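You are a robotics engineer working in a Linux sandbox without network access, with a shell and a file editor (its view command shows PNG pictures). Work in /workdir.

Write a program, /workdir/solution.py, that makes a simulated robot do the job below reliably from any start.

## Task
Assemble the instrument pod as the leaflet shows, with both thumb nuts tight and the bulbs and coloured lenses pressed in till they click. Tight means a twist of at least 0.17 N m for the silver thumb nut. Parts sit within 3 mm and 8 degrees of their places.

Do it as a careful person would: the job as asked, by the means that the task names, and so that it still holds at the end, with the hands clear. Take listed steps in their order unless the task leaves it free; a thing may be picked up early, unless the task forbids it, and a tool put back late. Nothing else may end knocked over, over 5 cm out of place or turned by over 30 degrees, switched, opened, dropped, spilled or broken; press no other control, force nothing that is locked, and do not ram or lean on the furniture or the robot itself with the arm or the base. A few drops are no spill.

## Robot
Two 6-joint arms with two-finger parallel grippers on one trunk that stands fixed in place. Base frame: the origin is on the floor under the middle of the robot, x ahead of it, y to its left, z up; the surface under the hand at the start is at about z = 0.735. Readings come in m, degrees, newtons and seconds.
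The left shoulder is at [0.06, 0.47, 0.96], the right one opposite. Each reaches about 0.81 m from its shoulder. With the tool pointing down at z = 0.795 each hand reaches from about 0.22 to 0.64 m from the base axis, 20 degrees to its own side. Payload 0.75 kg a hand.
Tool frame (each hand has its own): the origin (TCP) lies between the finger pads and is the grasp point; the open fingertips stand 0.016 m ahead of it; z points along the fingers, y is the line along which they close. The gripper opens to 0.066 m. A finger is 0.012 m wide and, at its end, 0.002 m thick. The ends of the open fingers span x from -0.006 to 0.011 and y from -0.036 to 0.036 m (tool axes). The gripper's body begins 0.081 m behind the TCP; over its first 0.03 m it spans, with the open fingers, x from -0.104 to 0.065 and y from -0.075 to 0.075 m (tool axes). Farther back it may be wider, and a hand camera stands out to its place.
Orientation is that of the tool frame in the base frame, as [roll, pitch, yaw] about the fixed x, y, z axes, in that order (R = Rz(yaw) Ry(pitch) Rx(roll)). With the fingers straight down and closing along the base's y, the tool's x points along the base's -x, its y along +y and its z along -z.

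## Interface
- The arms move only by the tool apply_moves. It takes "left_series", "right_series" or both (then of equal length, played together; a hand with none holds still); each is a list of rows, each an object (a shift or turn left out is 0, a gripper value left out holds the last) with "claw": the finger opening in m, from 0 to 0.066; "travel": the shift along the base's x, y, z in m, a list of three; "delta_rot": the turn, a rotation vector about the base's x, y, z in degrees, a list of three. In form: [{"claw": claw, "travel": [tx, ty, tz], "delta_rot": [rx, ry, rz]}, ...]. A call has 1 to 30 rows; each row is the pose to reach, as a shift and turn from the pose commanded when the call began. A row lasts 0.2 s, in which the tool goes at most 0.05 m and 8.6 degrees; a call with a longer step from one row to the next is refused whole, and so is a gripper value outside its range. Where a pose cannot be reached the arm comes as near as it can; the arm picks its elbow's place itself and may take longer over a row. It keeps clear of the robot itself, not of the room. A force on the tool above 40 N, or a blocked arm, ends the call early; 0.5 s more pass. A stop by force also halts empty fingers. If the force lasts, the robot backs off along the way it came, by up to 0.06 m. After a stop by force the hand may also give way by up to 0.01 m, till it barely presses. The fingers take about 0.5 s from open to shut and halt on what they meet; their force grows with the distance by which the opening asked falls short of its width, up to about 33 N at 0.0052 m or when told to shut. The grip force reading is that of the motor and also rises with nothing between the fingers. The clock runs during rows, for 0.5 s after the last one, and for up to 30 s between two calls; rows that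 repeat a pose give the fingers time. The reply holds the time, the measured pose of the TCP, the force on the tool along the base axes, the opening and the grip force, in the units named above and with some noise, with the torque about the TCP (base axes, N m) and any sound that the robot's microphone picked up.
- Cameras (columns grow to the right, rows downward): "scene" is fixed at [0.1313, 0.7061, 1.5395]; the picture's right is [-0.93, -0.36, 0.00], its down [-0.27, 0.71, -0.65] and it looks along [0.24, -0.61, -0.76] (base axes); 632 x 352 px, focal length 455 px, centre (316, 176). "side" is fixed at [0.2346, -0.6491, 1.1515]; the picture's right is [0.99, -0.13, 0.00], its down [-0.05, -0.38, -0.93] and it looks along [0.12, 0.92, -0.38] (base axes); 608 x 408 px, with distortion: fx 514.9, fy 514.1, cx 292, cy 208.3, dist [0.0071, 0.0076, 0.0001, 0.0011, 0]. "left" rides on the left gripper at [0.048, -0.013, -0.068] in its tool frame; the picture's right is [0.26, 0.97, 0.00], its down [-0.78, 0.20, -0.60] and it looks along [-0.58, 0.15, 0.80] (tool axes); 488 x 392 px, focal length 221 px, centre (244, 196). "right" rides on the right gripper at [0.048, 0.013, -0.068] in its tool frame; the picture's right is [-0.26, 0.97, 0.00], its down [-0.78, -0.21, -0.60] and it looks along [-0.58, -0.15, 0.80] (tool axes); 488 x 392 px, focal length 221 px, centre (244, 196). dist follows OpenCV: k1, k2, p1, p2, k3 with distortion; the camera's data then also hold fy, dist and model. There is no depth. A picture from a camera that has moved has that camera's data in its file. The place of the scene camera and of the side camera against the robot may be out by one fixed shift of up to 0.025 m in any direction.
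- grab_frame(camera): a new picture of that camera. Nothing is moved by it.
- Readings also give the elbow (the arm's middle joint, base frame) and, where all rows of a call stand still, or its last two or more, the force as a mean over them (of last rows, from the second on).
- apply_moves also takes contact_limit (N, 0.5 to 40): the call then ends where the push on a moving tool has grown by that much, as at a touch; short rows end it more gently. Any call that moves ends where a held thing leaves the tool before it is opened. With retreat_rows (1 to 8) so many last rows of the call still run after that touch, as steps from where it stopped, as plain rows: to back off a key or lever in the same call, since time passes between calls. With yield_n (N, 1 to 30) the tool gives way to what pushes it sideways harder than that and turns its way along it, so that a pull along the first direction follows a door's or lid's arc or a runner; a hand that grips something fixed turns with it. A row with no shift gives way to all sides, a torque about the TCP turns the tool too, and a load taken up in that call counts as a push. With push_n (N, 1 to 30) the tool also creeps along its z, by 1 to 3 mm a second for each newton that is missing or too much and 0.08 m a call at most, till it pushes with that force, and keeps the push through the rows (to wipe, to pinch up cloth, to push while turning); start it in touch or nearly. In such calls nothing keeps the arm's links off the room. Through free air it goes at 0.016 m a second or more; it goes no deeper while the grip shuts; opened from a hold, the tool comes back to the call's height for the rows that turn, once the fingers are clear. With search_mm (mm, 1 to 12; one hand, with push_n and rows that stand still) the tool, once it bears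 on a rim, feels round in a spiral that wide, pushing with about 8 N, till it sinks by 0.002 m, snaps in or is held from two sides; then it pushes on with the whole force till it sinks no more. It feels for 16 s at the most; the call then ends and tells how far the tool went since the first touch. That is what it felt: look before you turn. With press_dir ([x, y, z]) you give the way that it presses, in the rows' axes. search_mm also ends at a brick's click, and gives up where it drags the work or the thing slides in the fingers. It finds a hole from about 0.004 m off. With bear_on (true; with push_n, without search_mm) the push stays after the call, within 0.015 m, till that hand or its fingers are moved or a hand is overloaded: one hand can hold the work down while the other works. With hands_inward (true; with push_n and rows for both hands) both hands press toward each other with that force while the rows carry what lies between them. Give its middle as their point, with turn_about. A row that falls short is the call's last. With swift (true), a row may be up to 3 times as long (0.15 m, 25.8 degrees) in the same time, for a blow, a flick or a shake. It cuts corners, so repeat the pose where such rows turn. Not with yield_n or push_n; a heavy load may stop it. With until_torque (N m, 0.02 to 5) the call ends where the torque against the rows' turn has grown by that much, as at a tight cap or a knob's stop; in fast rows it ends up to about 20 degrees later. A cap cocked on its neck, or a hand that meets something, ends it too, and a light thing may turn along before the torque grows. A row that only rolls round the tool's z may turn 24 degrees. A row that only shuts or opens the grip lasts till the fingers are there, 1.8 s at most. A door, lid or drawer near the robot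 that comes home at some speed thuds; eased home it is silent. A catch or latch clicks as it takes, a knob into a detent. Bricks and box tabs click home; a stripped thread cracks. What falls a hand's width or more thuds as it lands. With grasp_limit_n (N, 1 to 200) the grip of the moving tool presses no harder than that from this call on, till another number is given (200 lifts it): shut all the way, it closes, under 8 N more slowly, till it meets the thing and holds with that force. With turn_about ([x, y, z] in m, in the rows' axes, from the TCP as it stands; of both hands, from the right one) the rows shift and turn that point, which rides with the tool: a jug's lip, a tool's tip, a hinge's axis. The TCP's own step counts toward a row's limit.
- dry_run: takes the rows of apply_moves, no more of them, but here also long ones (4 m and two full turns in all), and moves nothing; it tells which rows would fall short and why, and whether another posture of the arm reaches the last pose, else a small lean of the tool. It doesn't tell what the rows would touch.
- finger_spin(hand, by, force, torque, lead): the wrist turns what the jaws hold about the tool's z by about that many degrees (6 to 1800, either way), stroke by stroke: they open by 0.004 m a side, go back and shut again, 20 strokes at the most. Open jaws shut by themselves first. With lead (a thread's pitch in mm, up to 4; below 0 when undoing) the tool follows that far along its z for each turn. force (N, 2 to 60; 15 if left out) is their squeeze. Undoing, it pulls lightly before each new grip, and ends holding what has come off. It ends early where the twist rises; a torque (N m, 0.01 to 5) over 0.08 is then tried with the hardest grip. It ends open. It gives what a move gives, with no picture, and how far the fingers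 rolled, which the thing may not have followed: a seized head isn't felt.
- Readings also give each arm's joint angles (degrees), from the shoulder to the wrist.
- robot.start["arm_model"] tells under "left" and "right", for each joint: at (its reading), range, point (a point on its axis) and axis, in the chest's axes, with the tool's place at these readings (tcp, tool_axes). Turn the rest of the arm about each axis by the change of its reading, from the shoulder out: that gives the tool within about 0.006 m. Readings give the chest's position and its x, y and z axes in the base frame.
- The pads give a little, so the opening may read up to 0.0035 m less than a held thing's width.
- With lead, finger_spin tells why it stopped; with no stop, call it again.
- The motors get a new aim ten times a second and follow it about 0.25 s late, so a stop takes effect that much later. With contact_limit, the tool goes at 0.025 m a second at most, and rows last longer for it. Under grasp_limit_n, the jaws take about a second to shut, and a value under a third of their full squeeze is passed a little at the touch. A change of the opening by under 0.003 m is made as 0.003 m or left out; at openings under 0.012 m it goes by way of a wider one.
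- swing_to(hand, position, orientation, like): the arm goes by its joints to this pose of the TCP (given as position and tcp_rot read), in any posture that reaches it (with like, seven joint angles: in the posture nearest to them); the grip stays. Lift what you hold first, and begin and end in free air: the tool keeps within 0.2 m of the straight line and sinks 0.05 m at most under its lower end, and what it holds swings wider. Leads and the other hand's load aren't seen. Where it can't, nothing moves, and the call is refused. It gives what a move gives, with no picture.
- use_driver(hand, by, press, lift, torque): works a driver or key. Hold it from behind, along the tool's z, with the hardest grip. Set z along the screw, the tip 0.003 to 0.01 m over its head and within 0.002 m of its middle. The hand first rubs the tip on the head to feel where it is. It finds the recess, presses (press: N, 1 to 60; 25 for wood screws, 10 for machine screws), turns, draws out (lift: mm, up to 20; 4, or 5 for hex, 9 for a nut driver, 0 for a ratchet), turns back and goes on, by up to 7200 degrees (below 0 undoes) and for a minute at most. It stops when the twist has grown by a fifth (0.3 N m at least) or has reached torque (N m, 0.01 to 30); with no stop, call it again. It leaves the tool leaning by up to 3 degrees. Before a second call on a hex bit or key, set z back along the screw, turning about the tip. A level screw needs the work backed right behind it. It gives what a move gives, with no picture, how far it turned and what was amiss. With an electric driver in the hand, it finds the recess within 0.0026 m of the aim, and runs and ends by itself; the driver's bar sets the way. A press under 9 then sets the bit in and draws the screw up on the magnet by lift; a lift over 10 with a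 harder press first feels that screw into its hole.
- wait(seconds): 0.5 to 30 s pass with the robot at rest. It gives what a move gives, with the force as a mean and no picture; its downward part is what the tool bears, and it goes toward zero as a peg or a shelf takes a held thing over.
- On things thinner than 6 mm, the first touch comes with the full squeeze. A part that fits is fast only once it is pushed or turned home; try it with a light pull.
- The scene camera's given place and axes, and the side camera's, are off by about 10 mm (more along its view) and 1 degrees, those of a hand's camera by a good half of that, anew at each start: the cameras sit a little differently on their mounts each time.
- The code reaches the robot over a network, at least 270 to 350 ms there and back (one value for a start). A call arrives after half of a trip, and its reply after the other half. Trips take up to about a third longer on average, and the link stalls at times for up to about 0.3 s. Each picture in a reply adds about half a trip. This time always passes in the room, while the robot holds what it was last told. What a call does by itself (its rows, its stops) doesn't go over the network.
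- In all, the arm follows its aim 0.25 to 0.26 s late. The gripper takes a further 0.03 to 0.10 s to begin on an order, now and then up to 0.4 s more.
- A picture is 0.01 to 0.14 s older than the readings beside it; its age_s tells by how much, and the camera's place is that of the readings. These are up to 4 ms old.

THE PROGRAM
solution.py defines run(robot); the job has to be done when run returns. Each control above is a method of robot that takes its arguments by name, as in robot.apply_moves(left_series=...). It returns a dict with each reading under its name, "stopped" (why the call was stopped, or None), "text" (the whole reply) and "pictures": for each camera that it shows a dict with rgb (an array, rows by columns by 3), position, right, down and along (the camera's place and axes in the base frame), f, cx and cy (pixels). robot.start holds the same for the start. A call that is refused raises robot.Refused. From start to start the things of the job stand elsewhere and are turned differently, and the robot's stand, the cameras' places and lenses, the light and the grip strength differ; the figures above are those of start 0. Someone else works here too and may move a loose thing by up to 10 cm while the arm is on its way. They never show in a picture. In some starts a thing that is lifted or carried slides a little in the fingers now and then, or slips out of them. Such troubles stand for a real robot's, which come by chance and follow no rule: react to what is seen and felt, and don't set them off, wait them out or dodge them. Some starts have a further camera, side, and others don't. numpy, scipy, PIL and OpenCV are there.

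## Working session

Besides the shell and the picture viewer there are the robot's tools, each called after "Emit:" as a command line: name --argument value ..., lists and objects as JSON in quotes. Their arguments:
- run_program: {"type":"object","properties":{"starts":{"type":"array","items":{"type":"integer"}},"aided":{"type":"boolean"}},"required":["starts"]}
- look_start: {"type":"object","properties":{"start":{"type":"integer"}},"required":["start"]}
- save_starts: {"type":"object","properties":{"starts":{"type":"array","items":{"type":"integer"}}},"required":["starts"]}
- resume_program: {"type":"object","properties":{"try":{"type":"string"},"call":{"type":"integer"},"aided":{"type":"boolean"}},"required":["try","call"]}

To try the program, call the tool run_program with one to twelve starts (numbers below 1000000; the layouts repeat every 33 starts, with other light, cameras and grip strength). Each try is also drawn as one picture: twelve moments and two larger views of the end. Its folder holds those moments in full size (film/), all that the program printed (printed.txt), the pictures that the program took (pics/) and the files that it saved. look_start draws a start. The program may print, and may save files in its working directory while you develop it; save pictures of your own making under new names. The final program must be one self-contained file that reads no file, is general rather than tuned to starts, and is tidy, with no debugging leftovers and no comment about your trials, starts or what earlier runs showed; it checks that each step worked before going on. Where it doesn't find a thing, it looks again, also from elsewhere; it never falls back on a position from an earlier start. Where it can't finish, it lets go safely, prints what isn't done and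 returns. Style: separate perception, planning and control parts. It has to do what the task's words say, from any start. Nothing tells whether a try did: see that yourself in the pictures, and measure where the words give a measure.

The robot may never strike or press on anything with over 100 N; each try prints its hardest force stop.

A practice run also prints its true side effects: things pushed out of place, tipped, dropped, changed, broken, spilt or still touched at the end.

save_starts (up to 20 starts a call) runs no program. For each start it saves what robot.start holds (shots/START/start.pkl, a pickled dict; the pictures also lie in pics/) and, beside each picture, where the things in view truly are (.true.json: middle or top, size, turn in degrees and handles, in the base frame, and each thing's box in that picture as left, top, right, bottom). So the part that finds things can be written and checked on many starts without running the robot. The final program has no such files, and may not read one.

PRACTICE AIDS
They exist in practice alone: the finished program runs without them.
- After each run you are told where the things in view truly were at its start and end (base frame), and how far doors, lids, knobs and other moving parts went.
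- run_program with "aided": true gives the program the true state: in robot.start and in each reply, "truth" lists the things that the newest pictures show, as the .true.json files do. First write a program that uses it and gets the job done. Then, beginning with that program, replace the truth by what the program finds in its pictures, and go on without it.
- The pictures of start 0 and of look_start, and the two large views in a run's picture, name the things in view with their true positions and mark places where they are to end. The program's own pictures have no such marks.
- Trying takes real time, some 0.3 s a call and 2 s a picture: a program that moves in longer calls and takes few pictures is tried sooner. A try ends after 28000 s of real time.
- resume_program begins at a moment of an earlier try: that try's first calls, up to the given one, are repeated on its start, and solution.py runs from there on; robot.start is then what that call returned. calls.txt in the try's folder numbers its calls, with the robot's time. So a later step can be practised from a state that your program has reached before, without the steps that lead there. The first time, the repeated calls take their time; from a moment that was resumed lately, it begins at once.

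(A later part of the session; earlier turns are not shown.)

```bash
cd /workdir; cat x4.py; echo ------; cat x6.py
```

```text
def wrap_(owner,name,before=None,after=None):
    f=getattr(owner,name) if not isinstance(owner,dict) else owner[name]
    def g(*a,**k):
        if before: before(*a,**k)
        try: r=f(*a,**k)
        except Failed as e:
            if name in('plan','inspect','enter','fit','tighten'): log('  FAILED in',name,e)
            raise
        if after: after(r,*a,**k)
        return r
    if isinstance(owner,dict): owner[name]=g
    else: setattr(owner,name,g)
G=globals();ST={}
def fmt(x,n=1): return '['+' '.join('%.*f'%(n,v) for v in np.ravel(x))+']'
def tell(name):
    spy=ST['spy']
    if not any('board' in t['name'] for t in spy.things.values()) or not spy.find('pod back'): return
    pod=spy.find('pod back')[0];W=inv(level([*pod[0][:2],0],pod[1]+90*DEG))
    log('  truth',*['%s %s t%s y%.0f;'%(t['name'].split()[-1],fmt(carry(W,p)/MM,0),t['tilt'],wrap(y+yaw_of(W)+90*DEG)/DEG) for p,y,t in spy.find(name.split()[-1] if 'lens' not in name and 'gauge' not in name else name.split()[0],True) if np.linalg.norm(carry(W,p)[:2]*[2,1])<.14 and kind_of(t['name'])],'pod',fmt(pod[0][:2]/MM,0),'%.0f'%(pod[1]/DEG+90))
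def tilts(tr,K): return '%.0f/%.0f'%tuple(np.arccos(np.clip(-T[2,2],-1,1))/DEG*np.sign(-T[2,0]+1e-6) for T in(tr.start@tr.grip.approach,tr.goal@tr.grip.tool))+(' MAKESHIFT %.1f w%.0f skew%.0f'%(tr.grip.taking,tr.grip.width/MM,np.linalg.norm(gap(tr.grip.tool,tr.grip.approach)[3:])/DEG) if tr.grip.taking else '')+' roll%.0f'%(np.arcsin((tr.start@tr.grip.approach)[2,1])/DEG)
wrap_(G,'calibrate',after=lambda r,arm,s:(log('calibrated',arm.hand,len(r),fmt(np.linalg.norm(arm.calibration.errors(arm.calibration.x),axis=1),0)),ST.setdefault('survey',[]).extend(pack(v,h=arm.hand) for v in r)))
wrap_(Scene,'take_stock',after=lambda r,s,*a:log('stock',*['%s%s t%.0f'%(p.kind.name[:5],fmt(p.middle/MM,0),np.arccos(np.clip(p.pose[2,2],-1,1))/DEG) for p in s.loose()]))
_fs=fit_shape
def fit_shape(views,edges_for,pose,*a):
    f=_fs(views,edges_for,pose,*a);ST['fit']=(f,edges_for,pose,views);return f
def pod_seen(r,s,views,*a):
    f,ef,p,_=ST['fit'];mark(ef(views[-1],f.pose,2).points);log('  pod %.2f/%d'%(f.share,f.good),fmt(gap(p,f.pose)/U6))
wrap_(Scene,'see_pod',after=pod_seen)
def dials_seen(r,s,view):
    f,ef,p,_=ST['fit'];log('  dials',r,'%.2f/%d'%(f.share,f.good),fmt(gap(p,f.pose)/U6))
wrap_(Scene,'dials_in_place',after=dials_seen)
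_refine=refine
def refine(views,kind,pose,steady):
    s=_refine(views,kind,pose,steady);ST.setdefault('ref',[]).append(s)
    if sys._getframe(1).f_code.co_name=='sits': mark(kind.edges(views[-1],s.pose,2).points);log('  sits score %.2f'%s.score,fmt(untwist(s.pose@inv(pose),carry(pose,kind.middle))/U6))
    return s
_kf=Kind.fit
def kf(kind,views,pose,*a):
    f=_kf(kind,views,pose,*a);by=sys._getframe(1).f_code.co_name
    if by in('pick','tighten') and len(views)==1: mark(kind.edges(views[-1],f.pose,2).points);log('  %s share %.2f'%(by,f.share),fmt(untwist(f.pose@inv(pose),carry(pose,kind.middle))/U6))
    return f
Kind.fit=kf
wrap_(Assembly,'sits',after=lambda r,job,v,part:(log('  sits',r),tell(part.kind.name)))
def inspected(r,b,arm,part):
    for k,v in enumerate(r): mark(part.kind.edges(v,part.pose,2).points,k-len(r))
    log('  inspect',part.kind.name,arm.hand,fmt(part.middle/MM,0),*['%.2f/t%.0f%s'%(s.score,np.arccos(np.clip(s.pose[2,2],-1,1))/DEG,'' if s.steady else 'u') for s in sorted(ST['ref'],key=lambda s:-s.score)[:5]],'views',len(r))
wrap_(Bench,'inspect',before=lambda *a:ST.update(ref=[]),after=inspected)
def held_seen(f,view,mount,held,grasped,opening):
    w=View(view.rgb,view.focal,view.centre,mount);mark(carry(view.pose@inv(mount),held.kind.edges(w,f.pose,2,finger_solids(opening)).points))
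    log('  held %.2f/%d'%(f.share,f.good),fmt(untwist(f.pose@inv(held.pose),held.middle)/U6),'open %.1f'%(opening/MM))
wrap_(G,'see_held',after=held_seen)
wrap_(Bench,'pick',before=lambda b,p,tr,v:log('PICK',p.kind.name,b.arms[tr.hand].hand,'final' if tr.final else 'relay',tilts(tr,p.kind),'cost %.1f open %.0f/%.0f'%(tr.cost,tr.opening/MM,tr.release/MM)))
wrap_(Bench,'plan');wrap_(Assembly,'enter');wrap_(Assembly,'fit',before=lambda b,s:log('SEAT',s.kind.name,s.place))
wrap_(Arm,'settle',after=lambda r,arm,goal,*a,**k:log('  settle',fmt(gap(goal,arm.pose)/U6)))
wrap_(Arm,'push',after=lambda r,arm,pose,a,b:log('  push %.0f'%b,fmt(gap(pose,arm.pose)/U6),fmt(arm.link.reply[arm.hand+'_ft_force'],0)))
wrap_(Assembly,'descend',after=lambda r,b,arm,*a:(log('  height %.1f'%r),arm.look(),tell(arm.held.kind.name)))
wrap_(Bench,'lose',before=lambda b,p:log('LOSE',p.kind.name,fmt(p.middle/MM,0)))
wrap_(G,'plan_teamwork',after=lambda t,*a:log('TEAM',t.hand,t.lean,t.half,fmt(carry(t.brace,FINGERTIPS)/MM,0)));wrap_(Assembly,'tighten');wrap_(Assembly,'thumb',before=lambda *a:log('THUMB'))
def print(*a): log('PRINT',*a)
exec(open('/workdir/x6.py').read())
KINDS={k.name:k for k in STOCK}
def checkpoint(job,n):
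    return dict(n=n,call=len(CALLS),reply={k:v for k,v in job.link.reply.items() if k!='pictures'},arms=[(a.calibration.x,a.calibration.rough_base,a.calibration.nominal_mount,a.white_balance,a.aim,a.parked) for a in job.arms],pod=job.scene.pod,parts=[(p.kind.name,p.pose,p.steady,p.seat) for p in job.scene.parts])
def restore(spy,ck):
    job=Assembly.__new__(Assembly);job.link=Link(spy);job.link.reply=ck['reply'];job.scene=Scene();job.scene.pod=job.scene.pod_as_seen=ck['pod'];job.arms=[]
    job.scene.parts=[Part(KINDS[n],*r) for n,*r in ck['parts']];CALLS.extend([('',{},{})]*ck['call'])
    for h,(x,rb,nm,wb,aim,parked) in zip(SIDE,ck['arms']):
        a=Arm.__new__(Arm);a.link,a.hand,a.calibration,a.white_balance,a.aim,a.held,a.parked=job.link,h,Calibration(h,nm,rb),wb,aim,None,parked;a.calibration.x=x;a.grasp=None;job.arms.append(a)
    return job
def run(robot):
    spy=ST['spy']=Spy(robot);CK=[]
    if RESUME: ck=[c for c in pickle.load(open('/workdir/runs/%s/V.pkl'%RESUME[0],'rb'))['CK'] if c['n']==RESUME[1]][0];job=restore(spy,ck)
    else: job=Assembly(spy)
    def save(): dump(CK=CK,survey=ST.get('survey'),things=[(t['name'],p,y,t) for p,y,t in spy.find('')] if spy.things and not RESUME else [],cal=[(a.calibration.x,a.calibration.rough_base,a.calibration.nominal_mount) for a in job.arms],scene=(job.scene.pod,[(p.kind.name,p.pose,p.steady,p.seat) for p in job.scene.parts]))
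    try:
        if not RESUME: job.survey()
        for n,seat in enumerate(SEATS):
            if n in SKIPS.get(START,SKIP) or (RESUME and n<ck['n']): continue
            CK.append(checkpoint(job,n));log('CK',n)
            try:
                part=persist(TRIES,lambda _: job.fit(seat))
                if seat.kind is NUT: persist(2,lambda _: job.tighten(part))
                save()
            except Failed as e:
                log('GAVE UP',n,e)
                if n==5: break
        for arm in job.arms: arm.park()
    except Exception: log(traceback.format_exc()[-900:])
    log('END cpu %.0f wall %.0f mem %d'%(time.process_time(),time.time()-T0,__import__('resource').getrusage(0).ru_maxrss/1e3),'fitted',len(job.scene.fitted()));save()
T0=time.time();STRIP=();import os;START=int(os.getcwd().split('start')[-1]);RESUME=None;SKIP=();SKIPS={};TRIES=3
------
def nut_yaw(arm,what):
    R=arm.link.reply;h=arm.hand;t=R[h+'_ft_torque'];T=arm.pose;w=arm.opening/MM;arm.look();spy=ST['spy'];pod=spy.find('pod back')[0]
    ns=spy.find('nut',True)
    if not ns: log('  NUT',what,'not seen');return
    n=min(ns,key=lambda n:np.linalg.norm(n[0]-arm.pose[:3,3]));y=wrap(n[1]-pod[1])/DEG
    log('  NUT',what,'hand %.1f z %.1f'%(np.arctan2(T[1,1],T[0,1])/DEG,T[2,3]/MM),'tq',fmt(t,2),'w %.1f'%w,fmt(R[h+'_ft_force'],0),'| yaw %.0f z %.0f pod %.0f'%(y,n[0][2]/MM,pod[1]/DEG+90),fmt(pod[0][:2]/MM,0));return y
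_sweep=Arm.sweep
def sweep(arm,poses,push=0.,**o):
    r=_sweep(arm,poses,push,**o)
    if o and AIDED: nut_yaw(arm,'until %.2f %s from %.0f'%(o['until_torque'],'through' if r else 'STOP',np.arctan2(poses[0][1,1],poses[0][0,1])/DEG))
    return r
Arm.sweep=sweep;AIDED=True
_rd=Assembly.run_down
def run_down(job,arm,team,nut):
    _rd(job,arm,team,nut)
    if START in STRIP and len(job.scene.fitted(NUT))>1:
        slow=team.stroke(arm.calibration,nut,28,54)
        for lim in (.3,.45,.6,.8,1.1):
            arm.grip(TURNING_OPENING);arm.line(slow[0]);arm.settle(slow[0],1.2*MM);arm.grip(0);nut_yaw(arm,'gripped');arm.sweep(slow[1:],2,until_torque=lim)
Assembly.run_down=run_down
```

```bash
cd /workdir; cat src/g_control.py src/h_task.py
```

```text
# ======================================================================================
# Control: the arms
# ======================================================================================

class Link:
    """The robot and its latest readings.

    It keeps the hands' commanded poses, which any stop makes unknown, and whether a part was heard to snap in and
    not to pop out again.
    """

    def __init__(self, robot):
        self.robot, self.reply = robot, robot.start
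        self.aims = {}
        self.clicked = False

    def call(self, control, **arguments):
        try:
            self.reply = getattr(self.robot, control)(**arguments)
        except self.robot.Refused as refusal:
            raise Refused(f"{control} was refused: {refusal}") from None
        if self.reply["stopped"]:
            self.aims.clear()
        for sound in re.findall(r"\b(snap|pop)\b", " ".join(re.findall(r"heard:.*", self.reply["text"]))):
            self.clicked = sound == "snap"
        return self.reply


def camera_pose(picture):
    U, _, V = np.linalg.svd(np.array([picture["right"], picture["down"], picture["along"]]).T)
    T = shift(picture["position"])
    T[:3, :3] = U @ V
    return T


def sag(hand, q):
    """How far the arm's weight draws each joint from its command."""
    L = weight_levers(hand, q)
    return np.array([0, 1.63 * L[0] + 1.76 * L[1], 2.0 * L[2], 3.5 * L[3], 1.95 * L[4], 0]) * DEG


def slack(hand, q):
    """How far a joint's command has to lead before the joint overcomes its friction."""
    return np.array([0.28, 0.1 + 1.365 * abs(weight_levers(hand, q)[1]), 0.42, 0.12, 0.11, 0.26]) * DEG


STIFFNESS = np.array([95, 240, 240, 50, 88, 20])
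NO_LOAD = np.zeros((0, 3))


@dataclass
class Grasp:
    """How a held part was taken: the tool's pose, the opening before, its width and its pose in the tool frame."""
    tool: np.ndarray
    opening: float
    width: float
    pose: np.ndarray


class Arm:
    """One arm, moved in true world poses: makes up for its calibration errors, sag and friction."""
    ROW_SHIFT, ROW_TURN, ROWS = 0.047, 8.5 * DEG, 30

    def __init__(self, link, hand):
        self.link, self.hand = link, hand
        start = read_pose(link.reply, hand)
        self.calibration = Calibration(hand, inv(start) @ camera_pose(link.reply["pictures"][hand]), USUAL_BASE)
        self.white_balance = np.ones(3)
        self.held = None
        self.grasp = None
        self.parked = False

    @property
    def q(self):
        return read_joints(self.link.reply, self.hand)

    @property
    def pose(self):
        return self.calibration.tool(self.q)

    @property
    def aim(self):
        return self.link.aims.get(self.hand)

    @property
    def bend(self):
        return 1 if self.calibration.wrist_bend(self.q) >= 0 else -1

    @property
    def opening(self):
        return self.link.reply[self.hand + "_gripper_width"]

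    @property
    def load(self):
        """The corners of the held part in the tool frame."""
        return carry(self.held.pose, self.held.kind.corners) if self.held else NO_LOAD

    def grips(self, width):
        return -5 * MM < self.opening - width < 2.5 * MM

    def holds(self):
        return self.held is not None and self.grips(self.grasp.width)

    def look(self):
        picture = self.link.robot.grab_frame(camera=self.hand)["pictures"][self.hand]
        view = View((picture["rgb"] * self.white_balance).astype(np.float32), picture["f"],
                    np.array([picture["cx"], picture["cy"]]) - 0.5, self.calibration.mount())
        view.hidden = hidden_by_hand(view, self.opening, self.held)
        view.pose = self.pose @ view.pose
        return view

    def holding(self, q, push=0.0):
        """The command that holds the joints at q while the fingertips bear their load and push down."""
        force = ((HANDLING[self.held.kind].weight if self.held else 0) - push) * Z
        true = q + self.calibration.offsets(q, self.calibration.x)
        tips = carry(forward(self.hand, true), FINGERTIPS - 2 * MM * Z)
        return q - sag(self.hand, q) + force @ jacobian(self.hand, true, tips)[:3] / STIFFNESS

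    def jump(self, command):
        """Sends one joint command, which also makes the commanded pose known."""
        T, like = forward(self.hand, command), np.zeros(7)
        like[READ_INDEX] = command * READ_SIGN[self.hand] / DEG
        self.link.call("swing_to", hand=self.hand, position=T[:3, 3].tolist(), like=like.tolist(),
                       orientation=Rotation.from_matrix(T[:3, :3]).as_euler("xyz", degrees=True).tolist())
        if self.link.reply["stopped"]:
            raise Failed(f"the {self.hand} arm was stopped on its way: {self.link.reply['stopped']}")
        self.link.aims[self.hand] = T

    def command(self, commands, **options):
        """Sends joint commands as rows, with further rows wherever a step would be too long."""
        if self.aim is None:
            self.jump(self.holding(self.q))
        poses = [self.aim]
        for T in forward(self.hand, np.array(commands)):
            step, last = gap(poses[-1], T), poses[-1]
            n = int(max(np.linalg.norm(step[:3]) / self.ROW_SHIFT, np.linalg.norm(step[3:]) / self.ROW_TURN)) + 1
            poses += [blend(last, T, (k + 1) / n) for k in range(n)]
        for batch in np.array_split(np.array(poses[1:]), (len(poses) - 2) // self.ROWS + 1):
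            steps = [gap(self.aim, T) for T in batch]
            rows = [{"travel": s[:3].tolist(), "delta_rot": (s[3:] / DEG).tolist()} for s in steps]
            reply = self.link.call("apply_moves", **{self.hand + "_series": rows}, **options)
            if reply["stopped"] or "out of reach" in reply["text"]:
                self.link.aims.pop(self.hand, None)
                return False
            self.link.aims[self.hand] = batch[-1]
        return True

    def follow(self, path, push=0.0, **options):
        """Leads the joints along a path of readings, ahead of their friction, and lets them rest at its end."""
        path = np.vstack([self.q, path])
        heading = np.zeros(6)
        commands = []
        for before, q in zip(path, path[1:]):
            heading = np.where(abs(q - before) > 0.004 * DEG, np.sign(q - before), heading)
            commands.append(self.holding(q, push) + heading * slack(self.hand, q))
        return self.command([*commands, commands[-1], self.holding(path[-1], push)], **options)

    def line(self, goal, step=0.012):
        """Moves the tool along a straight line, with a slow end."""
        start = self.pose
        way = gap(start, goal)
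        rows = int(max(np.linalg.norm(way[:3]) / step, np.linalg.norm(way[3:]) / (5 * DEG))) + 1
        share = np.r_[np.linspace(0, 1 - 0.25 / rows, rows + 1)[1:], 1]
        path = self.calibration.joints(np.array([blend(start, goal, t) for t in share]), self.bend)
        if np.isnan(path).any():
            raise Failed(f"the {self.hand} arm cannot reach that far")
        if not self.follow(path):
            raise Failed(f"the {self.hand} arm fell short: {self.link.reply['stopped'] or 'out of reach'}")

    def glide(self, q):
        """Goes straight in joint space by rows."""
        if not self.follow(np.linspace(self.q, q, 4 + int(abs(q - self.q).max() / (4 * DEG)))[1:]):
            raise Failed(f"the {self.hand} arm was stopped on its way")

    def swing(self, *stops):
        """Goes through free air, straight in joint space from stop to stop.

        With a load the robot refuses some swings, and all that take the wrist through straight; rows do those.
        """
        self.parked = False
        for stop in stops:
            start = self.q
            if self.held and start[4] * stop[4] < 0:
                self.glide(stop)
                continue
            for q in np.linspace(start, stop, 2 + int(abs(stop - start).max() / (100 * DEG)))[1:]:
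                try:
                    self.jump(self.holding(q) + np.sign(stop - start) * slack(self.hand, q))
                except Refused:
                    self.glide(q)

    def other_arm(self):
        other = next(hand for hand in SIDE if hand != self.hand)
        return arm_balls(other, read_joints(self.link.reply, other))

    def route(self, q):
        return route(self.calibration, self.q, q, self.opening, self.load, self.other_arm())

    def travel(self, q):
        stops = self.route(q)
        if stops is None:
            raise Failed(f"the {self.hand} arm has no free way")
        self.swing(*stops)

    def hover(self, pose):
        """Travels to the safe height over a pose, in the posture that suits that pose."""
        q, _ = postures(self.calibration, pose[None], min(self.opening, 0.02), APPROACH)
        bend = 1 if self.calibration.wrist_bend(q[0]) >= 0 else -1
        q = self.calibration.joints(overhead(pose, self.opening, self.load), bend)
        if np.isnan(q).any():
            raise Failed(f"the {self.hand} arm cannot reach that far")
        self.travel(q)

    def rise(self):
        """Lifts the hand straight up to the safe height."""
        if lowest(self.pose, self.opening, self.load) < SAFE_HEIGHT - 3 * MM:
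            self.line(shift(3 * MM * Z) @ overhead(self.pose, self.opening, self.load))

    def park(self):
        if not self.parked:
            self.travel(inverse(self.hand, tool_pose([0.3, 0.44 * SIDE[self.hand], 1.05], 0, 0)))
            self.parked = True

    def look_at(self, target, distance, yaw=0, tilt=0):
        """A picture of a place from about the given direction (degrees), or None if the arm can't get there."""
        for q in viewpoints(self.calibration, self.q, np.asarray(target, float), distance, yaw * DEG, tilt * DEG,
                            self.opening, self.load):
            stops = self.route(q)
            if stops:
                self.swing(*stops)
                view = self.look()
                view.hidden |= self.calibration.past_stand(view.eye, view.pixel_points()) < 3 * MM
                return view
        return None

    def settle(self, goal, within, step=0.004, tries=3):
        """Goes to a pose, and corrects while the tool is farther off than within along the world's axes."""
        for _ in range(tries):
            self.line(goal, step)
            if np.all(abs(gap(goal, self.pose)[:3]) < within):
                break

    def push(self, pose, start, end):
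        """Holds the tool to a pose while its downward push goes from one force to another."""
        q = self.calibration.joints(pose, self.bend)
        forces = np.linspace(start, end, 2 + int(abs(end - start) / 2.5))[1:]
        return self.command([self.holding(q, force) for force in (*forces, end)])

    def ease(self, force, rest):
        """Takes a push down to a lighter one."""
        for less in (force / 2.5, rest):
            if rest <= less < force:
                self.push(self.pose, force, less)
                force = less

    def sweep(self, poses, push=0.0, **options):
        """Moves the tool through poses. Says whether it got to the last one."""
        path = self.calibration.joints(poses, self.bend)
        if np.isnan(path).any():
            raise Failed(f"the {self.hand} arm cannot reach that far")
        return self.follow(path, push, **options)

    def grip(self, opening):
        self.link.call("apply_moves", **{self.hand + "_series": [{"claw": float(opening)}]})


# ======================================================================================
# The job: getting to know the arms and the table
# ======================================================================================

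FIRST_LOOKS = ((-0.12, 0.16, 0.33, 0, -10), (0.03, 0.16, 0.33, 0, 0), (0.16, 0.16, 0.33, 0, 15))
SURVEY = ((0.15, 0.27, 0.25, 0, 20), (0.03, 0.15, 0.22, -60, 20), (-0.04, 0.3, 0.22, -95, 0), (0, 0.08, 0.2, -150, -40),
          (-0.1, 0.02, 0.25, -20, 10), (-0.08, 0.22, 0.22, 0, 20), (0.12, 0.1, 0.24, 0, 35), (0.03, 0.15, 0.22, 60, 20),
          (0.06, 0.33, 0.22, 95, 0), (0, 0.08, 0.2, 150, -40))
INSPECTION = ((((0, 0), (55, 20)), 2, 0.72), (((-55, 20),), 2, 0.62), (((110, 20), (-110, 20)), 1, 0.5))
POD_IN_VIEW = 60
STOCK = {FASCIA: 1, GAUGES[0]: 1, GAUGES[1]: 1, BULB: 3, NUT: 2, **{kind: 1 for kind in LENSES.values()}}


def tour(arm, looks, swerve=0):
    """Pictures of the arm's half of the table, each with the joint readings."""
    for x, y, distance, yaw, tilt in looks:
        view = arm.look_at([x, y * SIDE[arm.hand], 0], distance, yaw + swerve, tilt)
        if view:
            yield view, arm.q


def calibrate(arm, swerve):
    """Learns the arm's and its camera's errors from pictures of the board, and returns those pictures."""
    calibration = arm.calibration = Calibration(arm.hand, arm.calibration.nominal_mount, arm.calibration.rough_base)
    shots = list(tour(arm, FIRST_LOOKS, swerve))

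    def posed():
        return [View(v.rgb, v.focal, v.centre, calibration.tool(q) @ calibration.mount(), v.hidden) for v, q in shots]

    def learn(k, pod, doubt=MM):
        reaches = (20, 14, 10, 7, 5, 3, 2, 2) if len(calibration.sightings) < 7 else (7, 5, 3, 2, 2)
        fit, pod = fit_camera(posed()[k], pod, doubt, reaches)
        if fit.share > 0.6:
            calibration.add(shots[k][1], fit)
        return pod

    first = shots[0][0]
    fingers = View(np.max([v.rgb for v, _ in shots], 0), first.focal, first.centre, calibration.mount())
    mount = fit_mount(fingers, arm.opening)
    calibration.add(None, mount)
    board = find_board(posed())
    if mount.share < 0.7 or board is None:
        raise Failed(f"the {arm.hand} camera did not make out the fingers and the board")
    calibration.rough_base = inv(board) @ calibration.rough_base
    pod = rough_pod(posed(), False)
    if np.linalg.norm(pod[:3, 3]) < 0.012 and abs(yaw_of(pod)) < 7 * DEG:
        pod = learn(0, np.eye(4))
    else:
        pod = learn(0, pod, 5 * MM)
    if len(calibration.sightings) < 2:
        raise Failed(f"the {arm.hand} camera's picture did not match the board")
    for k in range(1, len(shots)):
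        learn(k, pod)
    for shot in tour(arm, SURVEY, swerve):
        shots.append(shot)
        learn(-1, pod)
    if (np.linalg.norm(calibration.errors(calibration.x), axis=1) < 8).sum() < 9:
        raise Failed(f"the {arm.hand} arm could not be calibrated")
    if arm.look_at(carry(calibration.base(), (STAND_FRONT - 0.01, 0.15 * SIDE[arm.hand], STAND_TOP)), 0.2):
        calibration.stand_front = find_stand(arm.look(), calibration.base())
    views = posed()
    gain = (WOOD / wood_colour(views)).astype(np.float32)
    arm.white_balance = arm.white_balance * gain
    return [View(v.rgb * gain, v.focal, v.centre, v.pose, v.hidden) for v in views]


def persist(tries, action):
    """Calls action(attempt) until it works."""
    for attempt in range(tries):
        try:
            return action(attempt)
        except Failed as trouble:
            if attempt == tries - 1:
                raise
< truncated lines 343-481 >
...fingers, and updates its pose there."""
        if not arm.holds():
            raise Failed(f"the {arm.held.kind.name} is no longer held")
        arm.held.pose = see_held(view, arm.calibration.mount(), arm.held, arm.grasp.pose, arm.opening).pose

    def let_go(self, arm, part, opening):
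        part.pose = arm.pose @ arm.held.pose
        arm.grip(opening)
        arm.held = None
        arm.rise()

    def set_down(self, arm, part, transfer):
        arm.hover(transfer.goal @ inv(arm.held.pose))
        self.check_hold(arm, arm.look())
        pose = transfer.goal @ inv(arm.held.pose)
        arm.line(shift(0.008 * Z) @ pose)
        arm.line(shift(-1.5 * MM * Z) @ pose, 0.003)
        self.let_go(arm, part, transfer.release)
        part.pose, part.steady = transfer.goal, True

    def bring(self, part, seat):
        """Brings a part over its seat, by way of the board if need be. Returns the arm that holds it and the plan."""
        for _ in range(5):
            transfer, views = self.prepare(part, seat)
            arm, planned = self.arms[transfer.hand], self.scene.pod
            arm.grip(transfer.opening)
            if transfer.final and part.kind is FASCIA:
                self.sight_pod(arm, transfer.goal @ transfer.grip.tool)
            with self.trying(transfer, transfer.start @ transfer.grip.approach):
                self.pick(part, transfer, views)
            for _ in range(3):
                if not transfer.final:
                    break
                with self.trying(transfer, transfer.goal @ transfer.grip.tool):
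                    arm.hover(transfer.goal @ inv(arm.held.pose))
                self.watch_pod(arm)
                if np.linalg.norm(gap(planned, self.scene.pod) * (1, 1, 1, 0.1, 0.1, 0.1)) < 0.008:
                    transfer.goal = inv(planned) @ transfer.goal
                    return arm, transfer
                bias = np.where(np.arange(2) == transfer.hand, 0, np.inf)
                transfer, planned = self.plan(part, seat, bias, transfer.grip), self.scene.pod
            if transfer.final:
                break
            with self.trying(transfer, transfer.goal @ transfer.grip.tool):
                self.set_down(arm, part, transfer)
        raise Failed(f"the {part.kind.name} could not be brought to the pod")

    def put_back(self, arm, part):
        """Sets the held part down where it was taken."""
        arm.rise()
        arm.hover(arm.grasp.tool)
        arm.line(shift(0.008 * Z) @ arm.grasp.tool)
        arm.line(arm.grasp.tool, 0.003)
        self.let_go(arm, part, arm.grasp.opening)

    def empty_hands(self, part):
        """Leaves both hands empty and in free air. A part that has slipped out is looked for."""
        for arm in self.arms:
            if arm.held:
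                arm.grip(0)
            if arm.holds():
                self.put_back(arm, part)
            elif arm.held:
                part.pose, arm.held = arm.pose @ arm.held.pose, None
                arm.rise()
                arm.grip(MAX_OPENING)
                self.lose(part)
            arm.rise()


# ======================================================================================
# The job: fitting the parts
# ======================================================================================

@dataclass
class Seat:
    """Where a part belongs in the pod's frame, and the heights above that (mm) at which it enters and is in."""
    kind: Kind
    place: tuple
    mouth: float
    inside: float
    clicks: bool = False

    @property
    def pose(self):
        return shift(np.array(self.place) * MM)


THREAD = 5.5
SEATS = [*(Seat(BULB, (x, y, 4.6), 6.5, 4.5, True) for x, y in SOCKETS),
         *(Seat(kind, (0, ring[0], POD_FLOOR), 8.5, 3) for kind, ring in zip(GAUGES, GAUGE_RINGS)),
         Seat(FASCIA, (0, 0, FASCIA_SEAT), 15.5, 2.5),
         *(Seat(NUT, (x, y, COVER + THREAD), STUD_TOP - COVER - THREAD, 4) for x, y in STUDS),
         *(Seat(LENSES[tint], (x, BAR[1], FASCIA_SEAT + BAR_TOP - 7), 7, 5.3, True)
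           for tint, (x, _) in COLLARS.items())]
NUDGES = np.array([(0, 0), (0, 0), (1, 0), (-1, 0), (0, 1), (0, -1), (1, 1), (-1, -1), (1, -1), (-1, 1)]) * 1.5 * MM
KEY_TURNS = np.array([0, 5, -5, 10, -10]) * DEG
BRACE_PUSH = 9
SNUG, TIGHT = 0.12, 0.22


class Assembly(Bench):
    """Fits the parts in the leaflet's order."""

    def height(self, arm, goal):
        """How far (mm) the held part is above its goal."""
        return ((arm.pose @ arm.held.pose)[2, 3] - goal[2, 3]) / MM

    def descend(self, arm, seat, goal, tool):
        """Lowers the held part stage by stage, pushing lightly on what stops it. Returns the height it gets to."""
        stages = np.linspace(seat.mouth - 3, 1.5 * seat.clicks, 1 + int(seat.mouth / 5))
        for stage in stages:
            pose = shift(stage * MM * Z) @ tool
            arm.line(pose, 0.002)
            if stage == stages[-1] or self.height(arm, goal) > stage + 1.5:
                arm.push(pose, 0, 3)
                if self.height(arm, goal) > stage + 1.8:
                    break
        return self.height(arm, goal)

    def enter(self, arm, seat, spun):
        """Lowers the held part into its seat, aiming anew until it goes in. Returns the tool's pose at the seat."""
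        misses = key_misses = 0
        while misses < len(NUDGES) and key_misses < len(KEY_TURNS):
            arm.line(shift((seat.mouth + 10) * MM * Z) @ self.scene.pod @ spun @ inv(arm.held.pose))
            self.watch_pod(arm)
            goal = shift([*NUDGES[misses], 0]) @ self.scene.pod_as_seen @ spun @ turn(2, KEY_TURNS[key_misses])
            tool = goal @ inv(arm.held.pose)
            if np.linalg.norm(gap(arm.pose, tool)[:2]) > 0.012:
                raise Failed("the pod has moved")
            arm.settle(shift((seat.mouth + 3.5) * MM * Z) @ tool, np.array([0.7, 0.7, 1.5]) * MM)
            height = self.descend(arm, seat, goal, tool)
            if height < seat.inside:
                return tool
            if seat.kind in GAUGES and height < 6.5:
                key_misses += 1
            else:
                misses += 1
        raise Failed(f"the {seat.kind.name} would not go into its place")

    def press(self, arm, tool, most):
        """Pushes harder and harder until the part clicks, or gives way without a click."""
        force, start = 3, None
        while force < most and not self.link.clicked and arm.push(tool, force, force + 3):
            force += 3
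            if force == 12:
                start = arm.pose[2, 3]
            if force > 12 and start - arm.pose[2, 3] > 2 * MM:
                break
        arm.ease(force, 4)

    def thumb(self, arm, part):
        """Presses on a bulb or a lens that stands in its hole with the shut fingers."""
        top = carry(self.scene.pod @ part.seat, (part.kind.height + 1.5 * MM) * Z)
        tool = plan_press(arm.calibration, top[None], np.zeros(1), arm.other_arm(), obstacles_for(self.scene, part))[1]
        if tool is None:
            raise Failed(f"the fingers cannot get on top of the {part.kind.name}")
        arm.grip(0)
        tool = self.approach(arm, tool)
        arm.settle(shift(3 * MM * Z) @ tool, 0.8 * MM)
        arm.line(tool, 0.002)
        self.press(arm, tool, 36)
        arm.rise()

    def approach(self, arm, tool):
        """Comes to just over a pose at the pod and looks again. Returns the pose, moved along with the pod."""
        planned = self.scene.pod
        arm.hover(tool)
        view = arm.look()
        if self.scene.shows_pod(view) >= POD_IN_VIEW and not self.scene.see_pod([view]):
            self.find_pod(arm)
        moved = self.scene.pod @ inv(planned) @ tool
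        if np.linalg.norm(gap(tool, moved)[:3]) > 0.008:
            raise Failed("the pod has moved")
        arm.line(shift(0.012 * Z) @ moved)
        return moved

    def place(self, arm, part, seat, transfer):
        self.link.clicked = False
        tool = self.enter(arm, seat, transfer.goal)
        if seat.clicks:
            self.press(arm, tool, 27)
        else:
            arm.ease(3, 1)
        self.let_go(arm, part, transfer.release)

    def sits(self, views, part):
        """Whether pictures show the pod with the part in its seat."""
        if not self.scene.see_pod(views):
            return False
        kind, seat = part.kind, self.scene.pod_as_seen @ part.seat
        if kind is FASCIA:
            return abs(seat[2, 3] - FASCIA_SEAT * MM) < 3 * MM and seat[2, 2] > np.cos(2 * DEG)
        if kind is BULB or kind in LENSES.values():
            return any(stands_at(view, kind, seat) for view in views)
        sighting = refine(views, kind, seat, False)
        error = abs(untwist(sighting.pose @ inv(seat), carry(seat, kind.middle)))
        return (sighting.score > 0.4 and error[:3].max() < 3 * MM
                and (kind is NUT or (error[3:5].max() < 5 * DEG and error[5] < 7 * DEG)))

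    def seen_in_seat(self, arm, part):
        """Looks at a fitted part from two sides, and from others if that does not show it in its seat."""
        for yaws in ((-30, 30), (-70, 0, 70)):
            views = [self.use(arm).look_at(part.middle, 0.19, yaw, 15) for yaw in yaws]
            views = [view for view in views if view]
            if views and not self.scene.see_pod(views):
                self.find_pod(arm)
            elif views and self.sits(views, part):
                return True
        return False

    def confirm(self, arm, part, seat):
        """Counts a part as fitted if it is seen in its seat and, where it should, has clicked; else looks for it."""
        part.seat = seat.pose
        for presses_left in (2, 1, 0):
            if not self.seen_in_seat(arm, part):
                break
            if self.link.clicked or not seat.clicks:
                return
            if presses_left:
                try:
                    self.thumb(arm, part)
                except Failed as trouble:
                    print(f"Trying again: {trouble}")
                    arm.rise()
        part.seat = None
        self.lose(part)
        raise Failed(f"the {part.kind.name} is not home in its place")

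    def fit(self, seat):
        if not self.scene.loose(seat.kind):
            self.search(seat.kind)
        if not self.scene.loose(seat.kind):
            raise Failed(f"no {seat.kind.name} was found")
        part = min(self.scene.loose(seat.kind),
                   key=lambda p: np.linalg.norm(p.middle - carry(self.scene.pod, seat.pose[:3, 3])))
        try:
            arm, transfer = self.bring(part, seat.pose)
            with self.trying(transfer, transfer.goal @ transfer.grip.tool):
                self.place(arm, part, seat, transfer)
        except Failed:
            persist(3, lambda _: self.empty_hands(part))
            raise
        self.confirm(arm, part, seat)
        return part

    def tighten(self, nut):
        """One hand turns a nut down its stud while the other keeps the pod from turning along."""
        home = shift([*nut.seat[:2, 3], COVER * MM])
        team = plan_teamwork([arm.calibration for arm in self.arms], self.scene.pod, (self.scene.pod @ home)[:3, 3],
                             obstacles_for(self.scene, nut))
        arm, helper = self.arms[team.hand], self.arms[1 - team.hand]
        self.use(arm).grip(TURNING_OPENING)
        helper.grip(0)
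        try:
            arm.hover(team.stroke(arm.calibration, (self.scene.pod @ home)[:3, 3])[0])
            brace = self.approach(helper, team.brace)
            helper.line(brace, 0.003)
            helper.push(brace, 0, BRACE_PUSH)
            self.approach(arm, team.stroke(arm.calibration, (self.scene.pod @ home)[:3, 3])[0])
            self.run_down(arm, team, (self.scene.pod @ home)[:3, 3], lambda: helper.push(brace, 0, BRACE_PUSH))
        finally:
            arm.grip(TURNING_OPENING)
            arm.rise()
            helper.rise()
        pilot, nut.seat = nut.seat, home
        if not self.seen_in_seat(arm, nut):
            nut.seat = pilot
            raise Failed("the thumb nut is not down on the fascia")

    def stroke(self, arm, poses, torque):
        """Grips a nut, turns it along the poses or until it resists with a torque, and comes back open.

        Says whether it resisted.
        """
        arm.settle(poses[0], 1.2 * MM)
        arm.grip(0)
        if not arm.grips(NUT_WIDTH):
            raise Failed("the fingers missed the thumb nut")
        if not arm.sweep(poses[1:], 2, until_torque=torque) and "torque" not in (self.link.reply["stopped"] or ""):
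            raise Failed("the fingers slipped off the thumb nut")
        resisted = bool(self.link.reply["stopped"])
        arm.grip(TURNING_OPENING)
        done = np.linalg.norm(poses[:, :3, :3] - arm.pose[:3, :3], axis=(1, 2)).argmin()
        arm.sweep(poses[np.linspace(done, 0, 2 + int(np.linalg.norm(gap(poses[done], poses[0])[3:]) / (8 * DEG)), dtype=int)])
        return resisted

    def run_down(self, arm, team, nut, brace):
        """Turns a nut fast until it is snug, and then slowly until it has twice resisted a tight twist.

        A stop also ends the other hand's push, which brace() renews.
        """
        fast = team.stroke(arm.calibration, nut, 2 + int(team.half / 4.2))
        slow = team.stroke(arm.calibration, nut, 24, 40)
        slow_strokes = tight = 0
        for _ in range(12 + int(1500 / team.half)):
            if not slow_strokes:
                resisted = self.stroke(arm, fast, SNUG)
                slow_strokes = 4 * resisted
            else:
                resisted = self.stroke(arm, slow, TIGHT)
                slow_strokes, tight = slow_strokes - (not resisted), tight + resisted
            if tight == 2:
                return
            if resisted:
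                brace()
        raise Failed("the thumb nut did not get tight")

    def build(self, to_do):
        """Works through a list of seats, and takes each off it when it is done."""
        self.survey()
        while to_do:
            self.misses = [[] for _ in SIDE]
            part = persist(7, lambda _: self.fit(to_do[0]))
            if part.kind is NUT:
                persist(5, lambda _: self.tighten(part))
            to_do.pop(0)

    def withdraw(self):
        """Lets go of whatever is still held, as low as the hand can safely get, and takes both hands away."""
        for arm in self.arms:
            try:
                if arm.held:
                    self.put_back(arm, Part(arm.held.kind, arm.held.pose))
                arm.rise()
                arm.park()
            except Failed as trouble:
                print(f"The {arm.hand} hand was not taken away: {trouble}")


def run(robot):
    job, to_do = Assembly(robot), list(SEATS)
    try:
        job.build(to_do)
        print("The instrument pod is assembled.")
    except Failed as trouble:
        print(f"Stopped because {trouble}. Not done: {', '.join(seat.kind.name for seat in to_do)}.")
    job.withdraw()
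```

```bash
cd /workdir; sed -n 72,220p src/h_task.py; cat devkit.py
```

```text
        try:
            return action(attempt)
        except Failed as trouble:
            if attempt == tries - 1:
                raise
            print(f"Trying again: {trouble}")


class Bench:
    """Both arms and the scene: finds parts, picks them up and sets them down."""

    def __init__(self, robot):
        self.link = Link(robot)
        self.arms = [Arm(self.link, hand) for hand in SIDE]
        self.scene = Scene()
        self.misses = [[] for _ in SIDE]

    def use(self, arm):
        """Gets the other arm out of the way."""
        for other in self.arms:
            if other is not arm:
                other.park()
        return arm

    def nearest(self, point):
        return min(self.arms, key=lambda arm: np.linalg.norm(arm.calibration.shoulder() - point))

    def survey(self):
        views = []
        for arm in self.arms:
            views += persist(4, lambda attempt: calibrate(self.use(arm), (0, 20, -20, 35)[attempt]))
        if not self.scene.see_pod(best_views(views, 0 * Z, 4)):
            self.find_pod(self.nearest(0 * Z))
        self.scene.take_stock(views, STOCK)

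    def search(self, kind, around=None):
        """Looks for a missing part: first around a place, then over the whole table, and from other sides."""
        rounds = [[(self.nearest(around), around, yaw, 10) for yaw in (0, 60, -60)]] if around is not None else []
        for yaw, tilt in ((0, 10), (50, 20)):
            rounds.append([(arm, (x, y * SIDE[arm.hand], 0), yaw, tilt) for arm in self.arms
                           for x, y in ((-0.1, 0.07), (0.02, 0.05), (0.15, 0.1), (0.15, 0.3), (-0.08, 0.3))])
        for looks in rounds:
            views = [self.use(arm).look_at(target, 0.25, yaw, tilt) for arm, target, yaw, tilt in looks]
            views = [v for v in views if v]
            for inside_pod in (False, True) if views else ():
                self.scene.take_stock(views, {kind: STOCK[kind]}, inside_pod)
                if sum(p.kind is kind for p in self.scene.parts) == STOCK[kind]:
                    return

    def find_pod(self, arm):
        """Looks for the pod from above when it is not where it was."""
        views = []
        for yaw, tilt in ((0, 10), (50, 20), (-50, 20)):
            views += filter(None, [self.use(arm).look_at(self.scene.pod[:3, 3], 0.27, yaw, tilt)])
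            if views and self.scene.see_pod(views, self.scene.guess_pod(views)):
                return
        raise Failed("the pod was not found")

    def watch_pod(self, arm):
        """Updates the held part's pose and, as far as the hand's camera sees it past that part, the pod's."""
        view = arm.look()
        self.check_hold(arm, view)
        if arm.held.kind is FASCIA:
            if not self.scene.dials_in_place(view):
                raise Failed("the pod has moved")
        elif self.scene.shows_pod(view) >= POD_IN_VIEW and not self.scene.see_pod([view]):
            arm.rise()
            self.find_pod(arm)

    def sight_pod(self, arm, tool):
        """Measures the pod from where the hand will be when it holds the fascia, which hides the pod."""
        arm.hover(tool)
        if not self.scene.see_pod([arm.look()]):
            self.find_pod(arm)
            raise Failed("the pod has moved")

    def lose(self, part):
        """Forgets where a part was and looks for it."""
        self.scene.parts.remove(part)
        self.search(part.kind, part.middle * (1, 1, 0))

    def inspect(self, arm, part):
        """Takes a close look at a loose part from two sides or more and updates its pose. Returns the pictures."""
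        kind, views, floor = part.kind, [], self.scene.floor_for(part)
        distance = 0.15 + 1.2 * min(kind.radius, 0.06)
        for looks, least_views, enough in INSPECTION:
            views += filter(None, [self.use(arm).look_at(part.middle, distance, *look) for look in looks])
            if len(views) < least_views:
                continue
            best = find_again(views, part, floor)
            if best.score > enough:
                part.pose, part.steady = best.pose, best.steady
                return views
            if best.score < 0.15:
                break
        self.lose(part)
        raise Failed(f"the {kind.name} was not where it had been")

    def plan(self, part, seat, bias=(0, 0), held=None):
        return plan_transfer([arm.calibration for arm in self.arms], part, self.scene.pod @ seat,
                             obstacles_for(self.scene, part), self.misses, bias, held)

    @contextmanager
    def trying(self, transfer, tool):
        """Notes the tool's pose as one to avoid if what is done there fails."""
        self.misses[transfer.hand].append(tool)
        yield
        self.misses[transfer.hand].pop()

    def prepare(self, part, seat):
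        """Has the part inspected by the arm that is to pick it up. Returns the plan and the pictures."""
        try:
            hand = self.plan(part, seat).hand
        except Failed:
            hand = self.arms.index(self.nearest(part.middle))
        for loyalty in (0.7, 10):
            views = self.inspect(self.arms[hand], part)
            transfer = self.plan(part, seat, loyalty * (np.arange(2) != hand))
            if transfer.hand == hand:
                return transfer, views
            hand = transfer.hand
        raise Failed(f"neither hand can take the {part.kind.name}")

    def pick(self, part, transfer, views):
        arm, kind, grip = self.arms[transfer.hand], part.kind, transfer.grip
        arm.hover(transfer.start @ grip.approach)
        arm.line(shift((0.012 + 0.5 * kind.height) * Z) @ transfer.start @ grip.approach)
        view = arm.look()
        if kind.fit([view], transfer.start, resting_prior(part.steady), (6, 4, 3, 2, 2)).share < 0.4:
            raise Failed(f"the {kind.name} has moved")
        part.pose = kind.fit([*views, view], transfer.start, resting_prior(part.steady)).pose
        arm.settle(part.pose @ grip.approach, 1.3 * MM, 0.005)
        arm.grip(0)
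        if not arm.grips(grip.width):
            arm.grip(transfer.opening)
            raise Failed(f"the fingers did not shut on the {kind.name} as they should")
        pose = inv(arm.pose) @ part.pose @ grip.approach @ inv(grip.tool)
        arm.held = Part(kind, shift((inv(grip.tool) - pose)[1, 3] * Y) @ pose)
        arm.grasp = Grasp(arm.pose, transfer.opening, grip.width, arm.held.pose)
        arm.rise()
        self.check_hold(arm, arm.look())

    def check_hold(self, arm, view):
        """Makes sure that the part is between the fingers, and updates its pose there."""
        if not arm.holds():
            raise Failed(f"the {arm.held.kind.name} is no longer held")
        arm.held.pose = see_held(view, arm.calibration.mount(), arm.held, arm.grasp.pose, arm.opening).pose

    def let_go(self, arm, part, opening):
import pickle,time,traceback,re,sys
np.set_printoptions(precision=2,suppress=True,linewidth=190)
U6=np.repeat([MM,DEG],3)
L=open('log.txt','w');CALLS=[];VIEWS=[];FITS=[];NOW=[0.]
_print=print
def log(*a): _print('[%d %.0fs]'%(len(CALLS),NOW[0]),*a,file=L,flush=True)
def extra(r): return [l for l in r['text'].split('\n') if l and not re.match(r'(t:|left_|right_|chest|\w+ joints allow)',l)]
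class Spy:
    "wraps the robot: remembers the truth and logs the calls"
    def __init__(s,robot):
        s.robot=robot;s.start=robot.start;s.Refused=robot.Refused;s.things={};s.last=[];s.note(robot.start)
    def note(s,r):
        for t in r.get('truth') or []:
            key=[k for k,o in s.things.items() if o['name']==t['name'] and (('bulb' not in t['name'] and 'nut' not in t['name']) or np.linalg.norm(np.subtract(o['centre'],t['centre']))<.008)]
            s.things[key[0] if key else len(s.things)]=t
        s.last=r.get('truth') or s.last
    def __getattr__(s,k):
        def f(**kw):
            try: r=getattr(s.robot,k)(**kw)
            except s.Refused as e: log('REFUSED',k,e);raise
            s.note(r);CALLS.append((k,kw,{a:b for a,b in r.items() if a not in('pictures',)}));NOW[0]=r.get('t',NOW[0])
            if k!='grab_frame':
                x=[l for l in extra(r) if not re.match(r'(Done|Moved|stops so far|The arm (went|swung))',l)]
                if x or r['stopped']: log('   >',k,r['stopped'],' | '.join(x)[:300])
            return r
        return f
    def world(s):
        b=[t for t in s.things.values() if 'board' in t['name']][0]
        return inv(level([*b['centre'][:2],.745],(b['yaw']+90)*DEG)@shift([-.02,0,0]))
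    def find(s,name,last=False):
        W=s.world();return [(carry(W,t['centre']),t.get('yaw',0)*DEG+yaw_of(W),t) for t in (s.last if last else s.things.values()) if name in t['name']]
def pack(v,**kw): return dict(rgb=cv2.imencode('.jpg',np.clip(v.rgb*.8,0,255).astype(np.uint8),[cv2.IMWRITE_JPEG_QUALITY,98,cv2.IMWRITE_JPEG_SAMPLING_FACTOR,cv2.IMWRITE_JPEG_SAMPLING_FACTOR_444])[1],pose=v.pose.copy(),hidden=None if v.hidden is None else np.packbits(v.hidden),**kw)
_look=Arm.look
def look(arm):
    v=_look(arm);VIEWS.append(pack(v,h=arm.hand,q=arm.q,tool=arm.pose,opening=arm.opening,call=len(CALLS),by=sys._getframe(1).f_code.co_name+'<'+sys._getframe(2).f_code.co_name,held=arm.held and (arm.held.kind.name,arm.held.pose),marks=[],truth=CALLS[-1][2].get('truth')));return v
Arm.look=look
def mark(points,n=-1): VIEWS[n]['marks'].append(points)
def dump(**kw): pickle.dump(dict(V=VIEWS,calls=CALLS,**kw),open('V.pkl','wb'))
def kind_of(n): return BULB if 'bulb' in n else NUT if 'nut' in n else FASCIA if 'fascia' in n else GAUGES[0] if 'speed' in n else GAUGES[1] if 'fuel' in n else LENSES[n.split()[0]] if 'lens' in n else None
```

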